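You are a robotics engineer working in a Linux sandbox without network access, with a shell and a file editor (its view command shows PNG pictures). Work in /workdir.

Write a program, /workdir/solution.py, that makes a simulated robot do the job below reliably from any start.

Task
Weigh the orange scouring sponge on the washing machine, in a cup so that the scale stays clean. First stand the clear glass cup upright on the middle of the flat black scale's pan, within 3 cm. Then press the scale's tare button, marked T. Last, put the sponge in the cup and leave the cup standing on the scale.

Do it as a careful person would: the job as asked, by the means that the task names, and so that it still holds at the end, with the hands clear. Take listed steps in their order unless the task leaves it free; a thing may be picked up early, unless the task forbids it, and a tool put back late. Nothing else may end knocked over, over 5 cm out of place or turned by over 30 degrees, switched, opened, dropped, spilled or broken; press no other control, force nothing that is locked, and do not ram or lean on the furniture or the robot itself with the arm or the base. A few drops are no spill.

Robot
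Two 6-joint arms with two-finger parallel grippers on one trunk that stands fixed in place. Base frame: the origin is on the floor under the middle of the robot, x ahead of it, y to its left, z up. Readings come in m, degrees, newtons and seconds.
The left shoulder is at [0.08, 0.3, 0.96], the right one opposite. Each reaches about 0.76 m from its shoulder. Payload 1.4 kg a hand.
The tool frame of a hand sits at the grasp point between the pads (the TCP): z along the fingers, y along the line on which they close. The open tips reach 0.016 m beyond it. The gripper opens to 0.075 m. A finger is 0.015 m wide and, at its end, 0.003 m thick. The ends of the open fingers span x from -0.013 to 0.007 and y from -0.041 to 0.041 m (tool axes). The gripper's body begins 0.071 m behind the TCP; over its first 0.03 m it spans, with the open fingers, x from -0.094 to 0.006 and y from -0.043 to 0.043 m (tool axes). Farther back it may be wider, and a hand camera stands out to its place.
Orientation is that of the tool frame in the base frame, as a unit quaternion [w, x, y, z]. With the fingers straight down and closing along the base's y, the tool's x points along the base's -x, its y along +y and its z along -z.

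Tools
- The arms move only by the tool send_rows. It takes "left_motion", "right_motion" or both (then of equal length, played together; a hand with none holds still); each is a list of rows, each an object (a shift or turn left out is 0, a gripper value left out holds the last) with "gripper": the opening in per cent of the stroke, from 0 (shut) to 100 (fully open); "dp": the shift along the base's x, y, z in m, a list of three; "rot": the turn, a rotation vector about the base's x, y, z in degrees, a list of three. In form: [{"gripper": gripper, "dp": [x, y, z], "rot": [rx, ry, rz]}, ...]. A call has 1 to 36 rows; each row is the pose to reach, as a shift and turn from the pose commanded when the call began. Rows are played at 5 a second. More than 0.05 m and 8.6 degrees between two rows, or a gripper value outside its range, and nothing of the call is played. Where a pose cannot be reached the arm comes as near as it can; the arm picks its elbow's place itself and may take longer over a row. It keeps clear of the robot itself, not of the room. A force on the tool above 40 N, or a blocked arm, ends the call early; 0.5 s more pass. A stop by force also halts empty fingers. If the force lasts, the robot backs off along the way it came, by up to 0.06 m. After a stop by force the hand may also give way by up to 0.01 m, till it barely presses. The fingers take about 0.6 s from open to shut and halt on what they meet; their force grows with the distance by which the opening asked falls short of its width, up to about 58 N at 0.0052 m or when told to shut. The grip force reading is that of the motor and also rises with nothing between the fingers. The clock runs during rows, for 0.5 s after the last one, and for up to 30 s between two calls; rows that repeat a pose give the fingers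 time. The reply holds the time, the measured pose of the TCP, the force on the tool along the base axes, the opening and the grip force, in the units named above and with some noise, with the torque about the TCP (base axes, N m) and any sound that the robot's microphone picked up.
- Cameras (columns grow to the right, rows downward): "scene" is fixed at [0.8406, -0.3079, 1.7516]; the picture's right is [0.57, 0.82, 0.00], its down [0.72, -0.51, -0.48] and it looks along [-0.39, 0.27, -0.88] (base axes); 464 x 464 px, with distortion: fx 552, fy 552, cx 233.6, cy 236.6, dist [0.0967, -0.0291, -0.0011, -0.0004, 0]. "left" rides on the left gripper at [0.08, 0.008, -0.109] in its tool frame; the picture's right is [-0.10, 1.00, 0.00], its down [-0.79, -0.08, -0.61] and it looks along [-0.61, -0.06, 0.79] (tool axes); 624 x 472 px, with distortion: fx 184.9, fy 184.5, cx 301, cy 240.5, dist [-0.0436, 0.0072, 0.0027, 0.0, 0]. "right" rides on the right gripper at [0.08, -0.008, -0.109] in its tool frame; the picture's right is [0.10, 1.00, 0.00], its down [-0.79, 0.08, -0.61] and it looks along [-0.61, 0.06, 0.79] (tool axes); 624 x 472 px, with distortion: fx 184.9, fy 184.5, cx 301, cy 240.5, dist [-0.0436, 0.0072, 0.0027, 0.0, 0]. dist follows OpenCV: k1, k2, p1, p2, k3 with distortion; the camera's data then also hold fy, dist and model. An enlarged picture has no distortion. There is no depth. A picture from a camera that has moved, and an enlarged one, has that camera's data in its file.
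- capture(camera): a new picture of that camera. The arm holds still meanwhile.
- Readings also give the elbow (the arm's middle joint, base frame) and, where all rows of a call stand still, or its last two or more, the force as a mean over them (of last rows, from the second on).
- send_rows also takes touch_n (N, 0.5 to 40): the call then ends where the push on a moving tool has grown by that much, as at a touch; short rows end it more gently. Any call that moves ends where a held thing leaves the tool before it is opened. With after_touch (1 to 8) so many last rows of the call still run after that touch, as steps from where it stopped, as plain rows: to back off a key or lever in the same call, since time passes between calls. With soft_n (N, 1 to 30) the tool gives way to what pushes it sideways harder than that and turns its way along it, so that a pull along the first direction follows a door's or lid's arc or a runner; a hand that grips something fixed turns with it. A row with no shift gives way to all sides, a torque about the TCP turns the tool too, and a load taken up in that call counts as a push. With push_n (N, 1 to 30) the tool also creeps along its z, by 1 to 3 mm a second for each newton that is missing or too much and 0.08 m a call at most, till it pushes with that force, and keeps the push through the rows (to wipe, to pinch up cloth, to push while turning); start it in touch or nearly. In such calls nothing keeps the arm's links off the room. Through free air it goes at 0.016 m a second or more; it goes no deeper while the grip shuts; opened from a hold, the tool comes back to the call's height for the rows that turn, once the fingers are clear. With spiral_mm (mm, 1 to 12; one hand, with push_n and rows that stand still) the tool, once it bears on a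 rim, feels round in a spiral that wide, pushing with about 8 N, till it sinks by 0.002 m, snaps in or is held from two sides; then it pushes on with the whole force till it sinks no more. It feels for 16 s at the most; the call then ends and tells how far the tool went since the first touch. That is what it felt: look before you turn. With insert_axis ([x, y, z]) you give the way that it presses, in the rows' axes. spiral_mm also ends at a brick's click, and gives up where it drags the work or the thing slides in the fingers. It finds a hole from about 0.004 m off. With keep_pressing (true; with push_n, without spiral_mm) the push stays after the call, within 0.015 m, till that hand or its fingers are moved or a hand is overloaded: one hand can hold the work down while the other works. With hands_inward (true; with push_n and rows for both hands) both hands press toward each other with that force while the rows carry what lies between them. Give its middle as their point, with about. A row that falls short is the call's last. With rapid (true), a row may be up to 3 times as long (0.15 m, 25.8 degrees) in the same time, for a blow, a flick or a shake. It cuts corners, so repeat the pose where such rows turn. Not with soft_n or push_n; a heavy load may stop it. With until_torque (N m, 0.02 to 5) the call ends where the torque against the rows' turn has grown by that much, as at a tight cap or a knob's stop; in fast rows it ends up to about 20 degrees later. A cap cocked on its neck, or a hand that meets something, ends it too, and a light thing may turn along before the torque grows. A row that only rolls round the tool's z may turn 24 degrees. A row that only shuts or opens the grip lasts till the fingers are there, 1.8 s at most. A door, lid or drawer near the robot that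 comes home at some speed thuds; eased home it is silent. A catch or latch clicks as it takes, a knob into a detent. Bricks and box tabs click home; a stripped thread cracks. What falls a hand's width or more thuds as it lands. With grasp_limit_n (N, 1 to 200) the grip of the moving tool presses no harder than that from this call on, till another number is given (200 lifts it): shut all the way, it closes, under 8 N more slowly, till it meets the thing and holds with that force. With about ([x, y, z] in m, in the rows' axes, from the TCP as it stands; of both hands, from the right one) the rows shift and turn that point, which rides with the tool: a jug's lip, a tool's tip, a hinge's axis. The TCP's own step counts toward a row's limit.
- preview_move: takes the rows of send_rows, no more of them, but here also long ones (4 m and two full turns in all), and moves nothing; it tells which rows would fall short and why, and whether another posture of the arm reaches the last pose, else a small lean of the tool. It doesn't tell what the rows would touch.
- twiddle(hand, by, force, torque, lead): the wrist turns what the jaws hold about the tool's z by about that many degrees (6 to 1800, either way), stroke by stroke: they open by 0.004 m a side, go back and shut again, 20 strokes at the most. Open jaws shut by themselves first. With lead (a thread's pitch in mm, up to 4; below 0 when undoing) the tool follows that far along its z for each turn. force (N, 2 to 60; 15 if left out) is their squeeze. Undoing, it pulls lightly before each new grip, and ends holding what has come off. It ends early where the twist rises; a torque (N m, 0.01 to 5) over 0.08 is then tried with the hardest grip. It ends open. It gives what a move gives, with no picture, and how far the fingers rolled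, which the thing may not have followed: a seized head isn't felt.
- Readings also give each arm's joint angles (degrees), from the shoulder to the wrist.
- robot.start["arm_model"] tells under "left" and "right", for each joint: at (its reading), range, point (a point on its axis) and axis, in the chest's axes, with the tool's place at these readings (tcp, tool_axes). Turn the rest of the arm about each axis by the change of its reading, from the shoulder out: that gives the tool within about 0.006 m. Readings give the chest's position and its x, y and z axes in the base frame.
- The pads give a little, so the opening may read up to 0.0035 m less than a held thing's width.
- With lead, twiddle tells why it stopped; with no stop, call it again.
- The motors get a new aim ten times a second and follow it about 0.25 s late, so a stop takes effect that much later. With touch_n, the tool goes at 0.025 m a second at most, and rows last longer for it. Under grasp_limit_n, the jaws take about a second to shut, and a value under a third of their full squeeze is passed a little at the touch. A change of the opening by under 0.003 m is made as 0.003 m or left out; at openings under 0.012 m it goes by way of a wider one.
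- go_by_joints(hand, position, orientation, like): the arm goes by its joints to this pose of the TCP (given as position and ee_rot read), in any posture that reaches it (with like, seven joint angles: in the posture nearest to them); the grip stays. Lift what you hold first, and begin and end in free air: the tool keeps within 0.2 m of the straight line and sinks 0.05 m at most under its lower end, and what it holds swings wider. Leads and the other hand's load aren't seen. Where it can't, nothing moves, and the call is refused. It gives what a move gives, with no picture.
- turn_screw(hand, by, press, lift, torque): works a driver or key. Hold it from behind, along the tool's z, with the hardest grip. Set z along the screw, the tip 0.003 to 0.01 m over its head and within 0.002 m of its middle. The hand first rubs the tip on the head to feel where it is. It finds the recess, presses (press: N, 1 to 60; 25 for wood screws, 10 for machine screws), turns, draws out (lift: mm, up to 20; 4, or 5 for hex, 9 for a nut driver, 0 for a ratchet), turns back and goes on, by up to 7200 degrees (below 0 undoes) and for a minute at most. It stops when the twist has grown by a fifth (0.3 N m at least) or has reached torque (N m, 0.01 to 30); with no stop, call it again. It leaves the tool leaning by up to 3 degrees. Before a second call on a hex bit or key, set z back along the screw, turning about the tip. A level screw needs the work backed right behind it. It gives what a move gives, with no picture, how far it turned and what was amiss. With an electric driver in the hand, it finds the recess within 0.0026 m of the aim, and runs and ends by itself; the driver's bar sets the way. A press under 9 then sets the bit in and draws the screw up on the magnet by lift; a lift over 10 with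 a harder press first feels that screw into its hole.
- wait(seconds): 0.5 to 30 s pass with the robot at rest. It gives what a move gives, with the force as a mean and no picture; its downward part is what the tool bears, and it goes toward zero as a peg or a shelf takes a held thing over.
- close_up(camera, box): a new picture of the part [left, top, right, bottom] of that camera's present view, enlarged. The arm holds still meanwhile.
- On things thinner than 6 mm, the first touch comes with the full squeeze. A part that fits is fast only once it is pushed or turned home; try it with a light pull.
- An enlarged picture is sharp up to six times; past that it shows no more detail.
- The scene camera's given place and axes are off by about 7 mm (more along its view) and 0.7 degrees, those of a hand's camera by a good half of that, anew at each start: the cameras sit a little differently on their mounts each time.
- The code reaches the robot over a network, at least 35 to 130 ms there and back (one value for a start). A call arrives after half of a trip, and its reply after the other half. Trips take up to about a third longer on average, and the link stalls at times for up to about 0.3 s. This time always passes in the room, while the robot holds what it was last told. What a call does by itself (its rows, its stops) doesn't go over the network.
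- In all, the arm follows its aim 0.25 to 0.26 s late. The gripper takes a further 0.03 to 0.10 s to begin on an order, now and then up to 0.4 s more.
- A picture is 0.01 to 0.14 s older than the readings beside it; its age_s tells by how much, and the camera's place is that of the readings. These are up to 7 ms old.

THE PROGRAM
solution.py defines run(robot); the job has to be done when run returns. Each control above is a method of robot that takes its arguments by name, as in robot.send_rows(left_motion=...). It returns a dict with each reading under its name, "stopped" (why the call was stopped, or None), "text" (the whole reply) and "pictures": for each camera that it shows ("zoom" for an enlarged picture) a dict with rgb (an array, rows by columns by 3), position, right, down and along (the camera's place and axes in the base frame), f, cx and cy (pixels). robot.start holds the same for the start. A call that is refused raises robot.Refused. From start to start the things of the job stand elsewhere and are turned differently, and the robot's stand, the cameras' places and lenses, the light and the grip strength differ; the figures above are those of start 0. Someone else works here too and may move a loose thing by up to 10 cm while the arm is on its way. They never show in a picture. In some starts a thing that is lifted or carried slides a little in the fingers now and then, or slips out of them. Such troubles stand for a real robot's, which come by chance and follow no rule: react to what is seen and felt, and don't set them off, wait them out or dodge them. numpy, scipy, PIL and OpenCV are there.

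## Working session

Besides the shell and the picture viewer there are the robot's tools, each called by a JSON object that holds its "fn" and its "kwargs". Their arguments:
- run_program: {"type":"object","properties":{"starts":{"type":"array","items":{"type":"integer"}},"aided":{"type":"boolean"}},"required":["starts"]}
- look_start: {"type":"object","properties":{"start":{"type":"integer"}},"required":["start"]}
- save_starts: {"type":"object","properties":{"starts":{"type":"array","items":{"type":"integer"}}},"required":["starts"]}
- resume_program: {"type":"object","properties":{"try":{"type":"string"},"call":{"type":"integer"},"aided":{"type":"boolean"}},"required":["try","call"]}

Start 0 reads:
clock: 0.0
left_position: [0.3066, 0.2988, 0.8849]
left_ee_rot: [0.003, 0.003, 1.0, -0.004]
left_wrist_force: [-0.7, 0.0, -0.8]
left_wrist_torque: [0.0, -0.01, 0.0]
left_gripper_width: 0.075
left_grasp_force: 0.0
left_joint angles: [0.0, 7.9, 0.0, 118.3, 53.6, 89.5, -0.3]
left_elbow: [0.1161, 0.3, 1.2221]
right_position: [0.3058, -0.3001, 0.8842]
right_ee_rot: [0.001, -0.001, 1.0, 0.004]
right_wrist_force: [-0.6, -0.6, -0.8]
right_wrist_torque: [0.01, -0.01, 0.0]
right_gripper_width: 0.075
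right_grasp_force: 0.1
right_joint angles: [-0.3, 7.9, 0.0, 118.4, 53.5, 89.6, -0.3]
right_elbow: [0.116, -0.3, 1.221]
chest position: [0.0001, 0.0001, 0.96]
chest axes: [[1.0, 0.0, 0.0], [0.0, 1.0, 0.0], [0.0, 0.0, 1.0]]
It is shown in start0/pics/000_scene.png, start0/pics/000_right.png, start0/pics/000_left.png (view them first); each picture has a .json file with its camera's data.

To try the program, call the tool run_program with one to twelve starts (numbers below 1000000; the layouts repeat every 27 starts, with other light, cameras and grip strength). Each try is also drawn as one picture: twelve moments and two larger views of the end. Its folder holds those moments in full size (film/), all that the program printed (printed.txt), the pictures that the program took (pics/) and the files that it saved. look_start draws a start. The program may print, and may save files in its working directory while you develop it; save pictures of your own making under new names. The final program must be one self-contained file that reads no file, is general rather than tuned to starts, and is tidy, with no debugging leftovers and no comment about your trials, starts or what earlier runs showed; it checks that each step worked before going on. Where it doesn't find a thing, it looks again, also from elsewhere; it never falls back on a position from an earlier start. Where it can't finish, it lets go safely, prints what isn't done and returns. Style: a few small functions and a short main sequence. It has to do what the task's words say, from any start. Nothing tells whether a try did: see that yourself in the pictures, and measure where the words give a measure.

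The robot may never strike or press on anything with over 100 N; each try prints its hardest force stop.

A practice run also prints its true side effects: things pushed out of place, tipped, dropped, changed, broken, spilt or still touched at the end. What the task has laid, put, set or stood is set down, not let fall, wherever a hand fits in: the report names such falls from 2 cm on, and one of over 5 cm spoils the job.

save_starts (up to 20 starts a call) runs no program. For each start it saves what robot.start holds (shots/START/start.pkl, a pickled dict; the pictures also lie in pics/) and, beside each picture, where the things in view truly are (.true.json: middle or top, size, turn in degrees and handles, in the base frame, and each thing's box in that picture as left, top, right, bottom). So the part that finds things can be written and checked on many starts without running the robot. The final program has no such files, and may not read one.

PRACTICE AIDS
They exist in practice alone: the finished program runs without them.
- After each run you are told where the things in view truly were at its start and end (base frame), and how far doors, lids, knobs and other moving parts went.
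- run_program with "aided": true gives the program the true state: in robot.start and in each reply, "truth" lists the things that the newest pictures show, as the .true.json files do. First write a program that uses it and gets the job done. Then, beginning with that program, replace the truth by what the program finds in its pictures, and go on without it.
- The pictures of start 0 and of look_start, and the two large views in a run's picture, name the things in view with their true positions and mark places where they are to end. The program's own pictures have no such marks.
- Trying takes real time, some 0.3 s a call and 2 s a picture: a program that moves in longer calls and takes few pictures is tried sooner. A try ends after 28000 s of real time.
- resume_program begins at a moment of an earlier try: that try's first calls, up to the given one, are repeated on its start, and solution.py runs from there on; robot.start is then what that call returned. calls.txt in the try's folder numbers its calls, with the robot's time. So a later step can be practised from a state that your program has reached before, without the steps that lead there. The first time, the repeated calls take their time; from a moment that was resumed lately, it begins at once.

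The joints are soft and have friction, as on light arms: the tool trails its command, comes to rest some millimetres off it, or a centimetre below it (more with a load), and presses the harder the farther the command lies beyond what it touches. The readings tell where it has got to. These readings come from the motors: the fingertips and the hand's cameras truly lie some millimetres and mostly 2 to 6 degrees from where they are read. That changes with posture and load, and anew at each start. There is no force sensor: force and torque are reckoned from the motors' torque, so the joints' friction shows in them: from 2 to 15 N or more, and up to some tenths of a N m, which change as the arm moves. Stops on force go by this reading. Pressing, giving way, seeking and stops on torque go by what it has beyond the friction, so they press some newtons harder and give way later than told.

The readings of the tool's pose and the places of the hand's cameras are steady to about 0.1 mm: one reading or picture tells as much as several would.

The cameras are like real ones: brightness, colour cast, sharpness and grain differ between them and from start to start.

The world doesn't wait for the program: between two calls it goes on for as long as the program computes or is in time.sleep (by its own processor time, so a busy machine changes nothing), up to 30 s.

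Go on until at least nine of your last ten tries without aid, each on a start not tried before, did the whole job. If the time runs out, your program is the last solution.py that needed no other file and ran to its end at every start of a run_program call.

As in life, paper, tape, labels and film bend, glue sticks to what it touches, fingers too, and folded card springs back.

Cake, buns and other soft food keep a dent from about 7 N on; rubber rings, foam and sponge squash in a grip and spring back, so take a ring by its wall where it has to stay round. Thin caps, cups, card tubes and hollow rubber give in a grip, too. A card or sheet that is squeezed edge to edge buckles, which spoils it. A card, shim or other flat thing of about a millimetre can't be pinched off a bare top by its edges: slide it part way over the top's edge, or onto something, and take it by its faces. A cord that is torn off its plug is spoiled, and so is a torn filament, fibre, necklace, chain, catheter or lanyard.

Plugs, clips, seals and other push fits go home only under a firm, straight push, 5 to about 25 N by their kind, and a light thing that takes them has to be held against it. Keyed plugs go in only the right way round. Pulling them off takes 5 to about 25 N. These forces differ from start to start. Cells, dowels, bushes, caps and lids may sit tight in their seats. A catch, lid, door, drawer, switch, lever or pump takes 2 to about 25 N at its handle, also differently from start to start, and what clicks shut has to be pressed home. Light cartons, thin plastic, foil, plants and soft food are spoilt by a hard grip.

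```bash
cd /workdir; ls -laR . | head -50; cat start0/pics/*.json; nproc; free -g; python3 -c "import cv2, numpy, scipy; print(cv2.__version__, numpy.__version__, scipy.__version__)"
```

```text
.:
total 16
drwxr-xr-x  4 agent agent 4096 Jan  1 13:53 .
drwxr-xr-x 22 root  root  4096 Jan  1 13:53 ..
drwxr-xr-x  2 agent agent 4096 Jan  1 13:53 pics
drwxr-xr-x  3 agent agent 4096 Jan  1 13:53 start0

./pics:
total 8
drwxr-xr-x 2 agent agent 4096 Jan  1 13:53 .
drwxr-xr-x 4 agent agent 4096 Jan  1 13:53 ..

./start0:
total 12
drwxr-xr-x 3 agent agent 4096 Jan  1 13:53 .
drwxr-xr-x 4 agent agent 4096 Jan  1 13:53 ..
drwxr-xr-x 2 agent agent 4096 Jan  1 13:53 pics

./start0/pics:
total 1032
drwxr-xr-x 2 agent agent   4096 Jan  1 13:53 .
drwxr-xr-x 3 agent agent   4096 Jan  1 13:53 ..
-rw-r--r-- 1 agent agent    274 Jan  1  1970 000_left.json
-rw-r--r-- 1 agent agent 345135 Jan  1  1970 000_left.png
-rw-r--r-- 1 agent agent    274 Jan  1  1970 000_right.json
-rw-r--r-- 1 agent agent 402767 Jan  1  1970 000_right.png
-rw-r--r-- 1 agent agent    277 Jan  1  1970 000_scene.json
-rw-r--r-- 1 agent agent 279209 Jan  1  1970 000_scene.png
{"position": [0.2264, 0.3081, 0.9934], "right": [0.104, 0.9946, -0.0098], "down": [0.7837, -0.0759, 0.6165], "along": [0.6124, -0.0719, -0.7872], "f": 184.9, "cx": 301.0, "cy": 240.5, "fy": 184.5, "dist": [-0.0436, 0.0072, 0.0027, 0.0, 0], "model": "radial", "age_s": 0.022}{"position": [0.2258, -0.3084, 0.9928], "right": [-0.0971, 0.9952, 0.0057], "down": [0.7859, 0.0732, 0.6141], "along": [0.6108, 0.0641, -0.7892], "f": 184.9, "cx": 301.0, "cy": 240.5, "fy": 184.5, "dist": [-0.0436, 0.0072, 0.0027, 0.0, 0], "model": "radial", "age_s": 0.033}{"position": [0.8406, -0.3079, 1.7516], "right": [0.5744, 0.8186, 0.0], "down": [0.7203, -0.5054, -0.4752],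 "along": [-0.389, 0.2729, -0.8799], "f": 552.0, "cx": 233.6, "cy": 236.6, "fy": 552.0, "dist": [0.0967, -0.0291, -0.0011, -0.0004, 0], "model": "radial", "age_s": 0.019}2
               total        used        free      shared  buff/cache   available
Mem:               3           0           3           0           0           3
Swap:              0           0           0
4.12.0 2.3.5 1.16.1
```

View /workdir/start0/pics/000_scene.png

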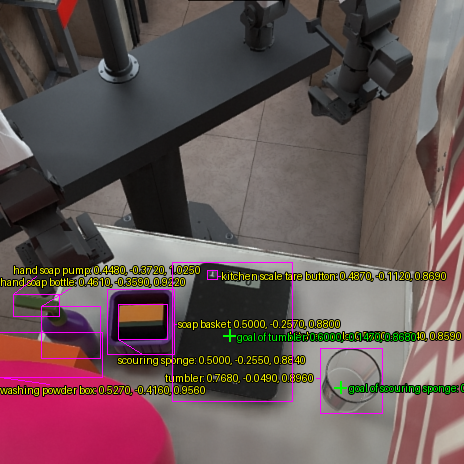

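View /workdir/start0/pics/000_right.png

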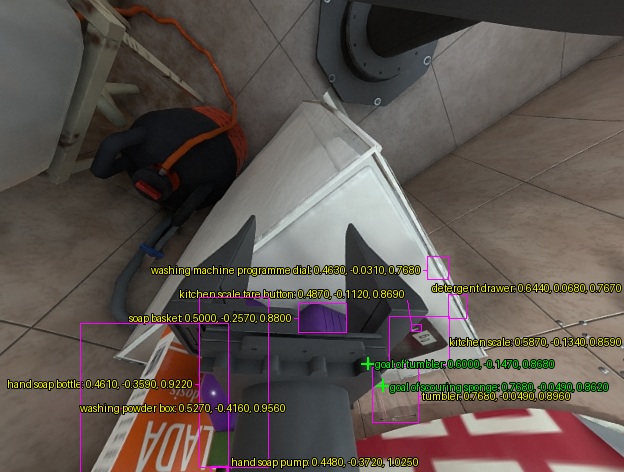

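View /workdir/start0/pics/000_left.png

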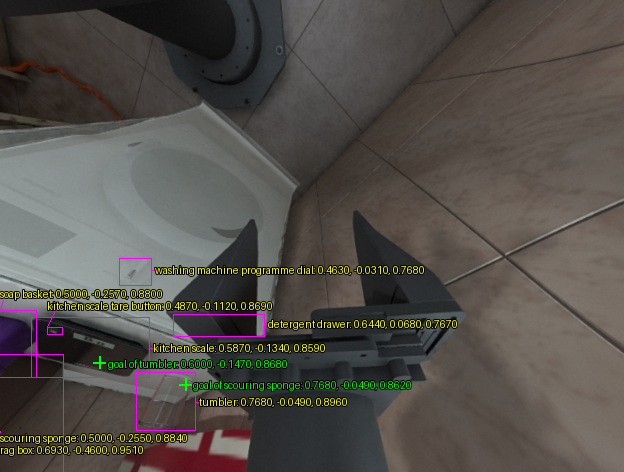

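{"fn": "save_starts", "kwargs": {"starts": [0,1,2,3,4,5,6,7,8,9,10,11,12,13,14,15,16,17,18,19]}}

```text
shots/0: start.pkl, pics/000_scene.true.json, pics/000_right.true.json, pics/000_left.true.json
shots/1: start.pkl, pics/000_scene.true.json, pics/000_right.true.json, pics/000_left.true.json
shots/2: start.pkl, pics/000_scene.true.json, pics/000_right.true.json, pics/000_left.true.json
shots/3: start.pkl, pics/000_scene.true.json, pics/000_right.true.json, pics/000_left.true.json
shots/4: start.pkl, pics/000_scene.true.json, pics/000_right.true.json, pics/000_left.true.json
shots/5: start.pkl, pics/000_scene.true.json, pics/000_right.true.json, pics/000_left.true.json
shots/6: start.pkl, pics/000_scene.true.json, pics/000_right.true.json, pics/000_left.true.json
shots/7: start.pkl, pics/000_scene.true.json, pics/000_right.true.json, pics/000_left.true.json
shots/8: start.pkl, pics/000_scene.true.json, pics/000_right.true.json, pics/000_left.true.json
shots/9: start.pkl, pics/000_scene.true.json, pics/000_right.true.json, pics/000_left.true.json
shots/10: start.pkl, pics/000_scene.true.json, pics/000_right.true.json, pics/000_left.true.json
shots/11: start.pkl, pics/000_scene.true.json, pics/000_right.true.json, pics/000_left.true.json
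shots/12: start.pkl, pics/000_scene.true.json, pics/000_right.true.json, pics/000_left.true.json
shots/13: start.pkl, pics/000_scene.true.json, pics/000_right.true.json, pics/000_left.true.json
shots/14: start.pkl, pics/000_scene.true.json, pics/000_right.true.json, pics/000_left.true.json
shots/15: start.pkl, pics/000_scene.true.json, pics/000_right.true.json, pics/000_left.true.json
shots/16: start.pkl, pics/000_scene.true.json, pics/000_right.true.json, pics/000_left.true.json
shots/17: start.pkl, pics/000_scene.true.json, pics/000_right.true.json, pics/000_left.true.json
shots/18: start.pkl, pics/000_scene.true.json, pics/000_right.true.json, pics/000_left.true.json
shots/19: start.pkl, pics/000_scene.true.json, pics/000_right.true.json, pics/000_left.true.json
```

```bash
cd /workdir; ls -R shots/0; cat shots/0/pics/000_scene.true.json; python3 -c "
import pickle
d=pickle.load(open('shots/0/start.pkl','rb'))
for k,v in d.items():
    if k=='pictures':
        for c,p in v.items(): print(c,{a:(b if a!='rgb' else b.shape) for a,b in p.items()})
    else: print(k,repr(v))
"; pip list 2>/dev/null
```

```text
shots/0:
pics
start.pkl

shots/0/pics:
000_left.json
000_left.png
000_left.true.json
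000_right.json
000_right.png
000_right.true.json
000_scene.json
000_scene.png
000_scene.true.json
{"time_s": 0.0, "things": [{"name": "tumbler", "centre": [0.768, -0.049, 0.896], "size": [0.08, 0.078, 0.092], "yaw": -52.0, "tilt": 0, "foot_top_z": [0.85, 0.942], "box": [320, 348, 382, 413]}, {"name": "kitchen scale pan", "top": [0.6, -0.147, 0.868], "size": [0.146, 0.14], "yaw": -135.0}, {"name": "kitchen scale tare button", "centre": [0.487, -0.112, 0.869], "handles": [[0.487, -0.112, 0.871]], "moves": "slides", "axis": [0.0, 0.0, -1.0], "now": -0.0, "shut_open": [0.0, 0.002], "box": [207, 270, 217, 279]}, {"name": "scouring sponge", "centre": [0.5, -0.255, 0.884], "corners": [[0.496, -0.293, 0.902], [0.533, -0.236, 0.902], [0.504, -0.218, 0.865], [0.468, -0.274, 0.867]], "top_z": 0.914, "box": [118, 304, 167, 339]}, {"name": "tumbler", "top": [0.768, -0.049, 0.862], "size": [0.049, 0.049], "yaw": -52.0}, {"name": "hand soap bottle", "centre": [0.461, -0.359, 0.922], "size": [0.072, 0.05, 0.145], "yaw": -135.0, "tilt": 0, "foot_top_z": [0.85, 0.995], "box": [41, 306, 100, 358]}, {"name": "soap basket", "centre": [0.5, -0.257, 0.88], "size": [0.095, 0.085, 0.06], "yaw": -123.0, "tilt": 0, "foot_top_z": [0.85, 0.91], "box": [107, 289, 174, 354]}, {"name": "hand soap pump", "centre": [0.448, -0.372, 1.025], "handles": [[0.461, -0.359, 1.03]], "moves": "slides", "axis": [0.0, 0.0, -1.0], "now": -0.0, "shut_open": [0.0, 0.013], "box": [13, 294, 59, 316]}, {"name": "washing powder box", "centre": [0.527, -0.416, 0.956], "size": [0.135, 0.055, 0.213], "yaw": -135.0, "tilt": 0, "foot_top_z": [0.85, 1.063], "box": [-4, 332, 102, 377]}, {"name": "kitchen scale", "centre": [0.587, -0.134, 0.859], "size": [0.17, 0.22, 0.018], "yaw": -135.0, "tilt": 0, "foot_top_z": [0.85, 0.868], "box":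 [172, 262, 292, 401]}, {"name": "washing machine programme dial", "centre": [0.463, -0.031, 0.768], "handles": [[0.457, -0.025, 0.768]], "moves": "turns", "axis": [0.71, -0.71, 0.0], "pivot": [0.469, -0.037, 0.768], "now": 0.0, "shut_open": [0.0, 300.0]}, {"name": "rag box", "centre": [0.693, -0.46, 0.951], "size": [0.2, 0.2, 0.203], "yaw": -135.0, "tilt": 0, "foot_top_z": [0.85, 1.053]}, {"name": "detergent drawer", "centre": [0.644, 0.068, 0.767], "handles": [[0.595, 0.119, 0.765]], "moves": "slides", "axis": [-0.71, 0.71, 0.0], "now": -0.0, "shut_open": [0.0, 0.13]}]}stopped None
text 'clock: 0.0\nleft_position: [0.3066, 0.2988, 0.8849]\nleft_ee_rot: [0.003, 0.003, 1.0, -0.004]\nleft_wrist_force: [-0.7, 0.0, -0.8]\nleft_wrist_torque: [0.0, -0.01, 0.0]\nleft_gripper_width: 0.075\nleft_grasp_force: 0.0\nleft_joint angles: [0.0, 7.9, 0.0, 118.3, 53.6, 89.5, -0.3]\nleft_elbow: [0.1161, 0.3, 1.2221]\nright_position: [0.3058, -0.3001, 0.8842]\nright_ee_rot: [0.001, -0.001, 1.0, 0.004]\nright_wrist_force: [-0.6, -0.6, -0.8]\nright_wrist_torque: [0.01, -0.01, 0.0]\nright_gripper_width: 0.075\nright_grasp_force: 0.1\nright_joint angles: [-0.3, 7.9, 0.0, 118.4, 53.5, 89.6, -0.3]\nright_elbow: [0.116, -0.3, 1.221]\nchest position: [0.0001, 0.0001, 0.96]\nchest axes: [[1.0, 0.0, 0.0], [0.0, 1.0, 0.0], [0.0, 0.0, 1.0]]'
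clock 0.0
left_position [0.3066, 0.2988, 0.8849]
left_ee_rot [0.003, 0.003, 1.0, -0.004]
left_wrist_force [-0.7, 0.0, -0.8]
left_wrist_torque [0.0, -0.01, 0.0]
left_gripper_width 0.075
left_grasp_force 0.0
left_joint angles [0.0, 7.9, 0.0, 118.3, 53.6, 89.5, -0.3]
left_elbow [0.1161, 0.3, 1.2221]
right_position [0.3058, -0.3001, 0.8842]
right_ee_rot [0.001, -0.001, 1.0, 0.004]
right_wrist_force [-0.6, -0.6, -0.8]
right_wrist_torque [0.01, -0.01, 0.0]
right_gripper_width 0.075
right_grasp_force 0.1
right_joint angles [-0.3, 7.9, 0.0, 118.4, 53.5, 89.6, -0.3]
right_elbow [0.116, -0.3, 1.221]
chest position [0.0001, 0.0001, 0.96]
chest axes [[1.0, 0.0, 0.0], [0.0, 1.0, 0.0], [0.0, 0.0, 1.0]]
scene {'position': array([ 0.8406, -0.3079,  1.7516]), 'right': array([0.5744, 0.8186, 0.    ]), 'down': array([ 0.7203, -0.5054, -0.4752]), 'along': array([-0.389 ,  0.2729, -0.8799]), 'f': 552.0, 'cx': 233.6, 'cy': 236.6, 'fy': 552.0, 'dist': array([ 0.0967, -0.0291, -0.0011, -0.0004,  0.    ]), 'model': 'radial', 'age_s': 0.019, 'rgb': (464, 464, 3)}
right {'position': array([ 0.2258, -0.3084,  0.9928]), 'right': array([-0.0971,  0.9952,  0.0057]), 'down': array([0.7859, 0.0732, 0.6141]), 'along': array([ 0.6108,  0.0641, -0.7892]), 'f': 184.9, 'cx': 301.0, 'cy': 240.5, 'fy': 184.5, 'dist': array([-0.0436,  0.0072,  0.0027,  0.    ,  0.    ]), 'model': 'radial', 'age_s': 0.033, 'rgb': (472, 624, 3)}
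left {'position': array([0.2264, 0.3081, 0.9934]), 'right': array([ 0.104 ,  0.9946, -0.0098]), 'down': array([ 0.7837, -0.0759,  0.6165]), 'along': array([ 0.6124, -0.0719, -0.7872]), 'f': 184.9, 'cx': 301.0, 'cy': 240.5, 'fy': 184.5, 'dist': array([-0.0436,  0.0072,  0.0027,  0.    ,  0.    ]), 'model': 'radial', 'age_s': 0.022, 'rgb': (472, 624, 3)}
arm_model {'left': {'at': [0.0, 7.89, 0.0, 118.28, 53.56, 89.5, -0.3], 'range': [[-148.0, 173.0], [-88.0, 118.0], [0.0, 0.0], [2.0, 175.0], [-88.0, 88.0], [2.0, 178.0], [-118.0, 118.0]], 'point': [[0.06, 0.3, -0.0409], [0.08, 0.3, 0.0], [0.08, 0.3, 0.0], [0.1162, 0.3, 0.2615], [0.3494, 0.3, 0.1654], [0.3893, 0.3, 0.0916], [0.3499, 0.2997, 0.0561]], 'axis': [[0.0, 0.0, -1.0], [0.0, 1.0, 0.0], [0.0, 0.0, 0.0], [0.0, 1.0, 0.0], [0.0, 1.0, 0.0], [1.0, 0.0, 0.0048], [-0.0048, 0.0088, 1.0]], 'slides': [False, False, False, False, False, False, False], 'tcp': [0.3066, 0.2988, -0.0751], 'tool_axes': [[-1.0, 0.0053, -0.0048], [0.0054, 0.9999, -0.0088], [0.0048, -0.0088, -1.0]]}, 'right': {'at': [-0.26, 7.93, 0.0, 118.4, 53.54, 89.57, -0.31], 'range': [[-148.0, 173.0], [-88.0, 118.0], [0.0, 0.0], [2.0, 175.0], [-88.0, 88.0], [2.0, 178.0], [-118.0, 118.0]], 'point': [[0.06, -0.3, -0.0409], [0.08, -0.3001, 0.0], [0.08, -0.3001, 0.0], [0.1164, -0.3002, 0.2615], [0.3493, -0.3013, 0.1646], [0.389, -0.3015, 0.0907], [0.3496, -0.301, 0.0553]], 'axis': [[0.0, 0.0, 1.0], [0.0045, 1.0, 0.0], [0.0, 0.0, 0.0], [0.0045, 1.0, 0.0], [0.0045, 1.0, 0.0], [-1.0, 0.0045, -0.0021], [0.0021, 0.0074, -1.0]], 'slides': [False, False, False, False, False, False, False], 'tcp': [0.3058, -0.3001, -0.0758], 'tool_axes': [[-1.0, -0.0009, -0.0021], [-0.0009, 1.0, 0.0074], [0.0021, 0.0074, -1.0]]}}
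```

{"fn": "save_starts", "kwargs": {"starts": [20,21,22,23,24,25,26,27,28,29,30,31,32,33,34,35,36,37,38,39]}}

```text
shots/20: start.pkl, pics/000_scene.true.json, pics/000_right.true.json, pics/000_left.true.json
shots/21: start.pkl, pics/000_scene.true.json, pics/000_right.true.json, pics/000_left.true.json
shots/22: start.pkl, pics/000_scene.true.json, pics/000_right.true.json, pics/000_left.true.json
shots/23: start.pkl, pics/000_scene.true.json, pics/000_right.true.json, pics/000_left.true.json
shots/24: start.pkl, pics/000_scene.true.json, pics/000_right.true.json, pics/000_left.true.json
shots/25: start.pkl, pics/000_scene.true.json, pics/000_right.true.json, pics/000_left.true.json
shots/26: start.pkl, pics/000_scene.true.json, pics/000_right.true.json, pics/000_left.true.json
shots/27: start.pkl, pics/000_scene.true.json, pics/000_right.true.json, pics/000_left.true.json
shots/28: start.pkl, pics/000_scene.true.json, pics/000_right.true.json, pics/000_left.true.json
shots/29: start.pkl, pics/000_scene.true.json, pics/000_right.true.json, pics/000_left.true.json
shots/30: start.pkl, pics/000_scene.true.json, pics/000_right.true.json, pics/000_left.true.json
shots/31: start.pkl, pics/000_scene.true.json, pics/000_right.true.json, pics/000_left.true.json
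shots/32: start.pkl, pics/000_scene.true.json, pics/000_right.true.json, pics/000_left.true.json
shots/33: start.pkl, pics/000_scene.true.json, pics/000_right.true.json, pics/000_left.true.json
shots/34: start.pkl, pics/000_scene.true.json, pics/000_right.true.json, pics/000_left.true.json
shots/35: start.pkl, pics/000_scene.true.json, pics/000_right.true.json, pics/000_left.true.json
shots/36: start.pkl, pics/000_scene.true.json, pics/000_right.true.json, pics/000_left.true.json
shots/37: start.pkl, pics/000_scene.true.json, pics/000_right.true.json, pics/000_left.true.json
shots/38: start.pkl, pics/000_scene.true.json, pics/000_right.true.json, pics/000_left.true.json
shots/39: start.pkl, pics/000_scene.true.json, pics/000_right.true.json, pics/000_left.true.json
```

```bash
cd /workdir; mkdir -p dev; cat > dev/mont.py <<'E'
import sys, cv2, numpy as np, pickle
def mont(ims, cols):
    h=max(i.shape[0] for i in ims); w=max(i.shape[1] for i in ims)
    rows=(len(ims)+cols-1)//cols
    out=np.zeros((rows*h,cols*w,3),np.uint8)
    for k,i in enumerate(ims):
        out[(k//cols)*h:(k//cols)*h+i.shape[0],(k%cols)*w:(k%cols)*w+i.shape[1]]=i
    return out
if __name__=='__main__':
    for b in range(3):
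        ims=[]
        for s in range(b*9,b*9+9):
            d=pickle.load(open(f'shots/{s}/start.pkl','rb'))
            im=d['pictures']['scene']['rgb'][...,::-1].copy()
            cv2.putText(im,str(s),(5,20),0,0.7,(0,255,255),2)
            ims.append(im)
        cv2.imwrite(f'dev/m{b}.png',mont(ims,3))
E
python3 dev/mont.py
```

```text
(no output)
```

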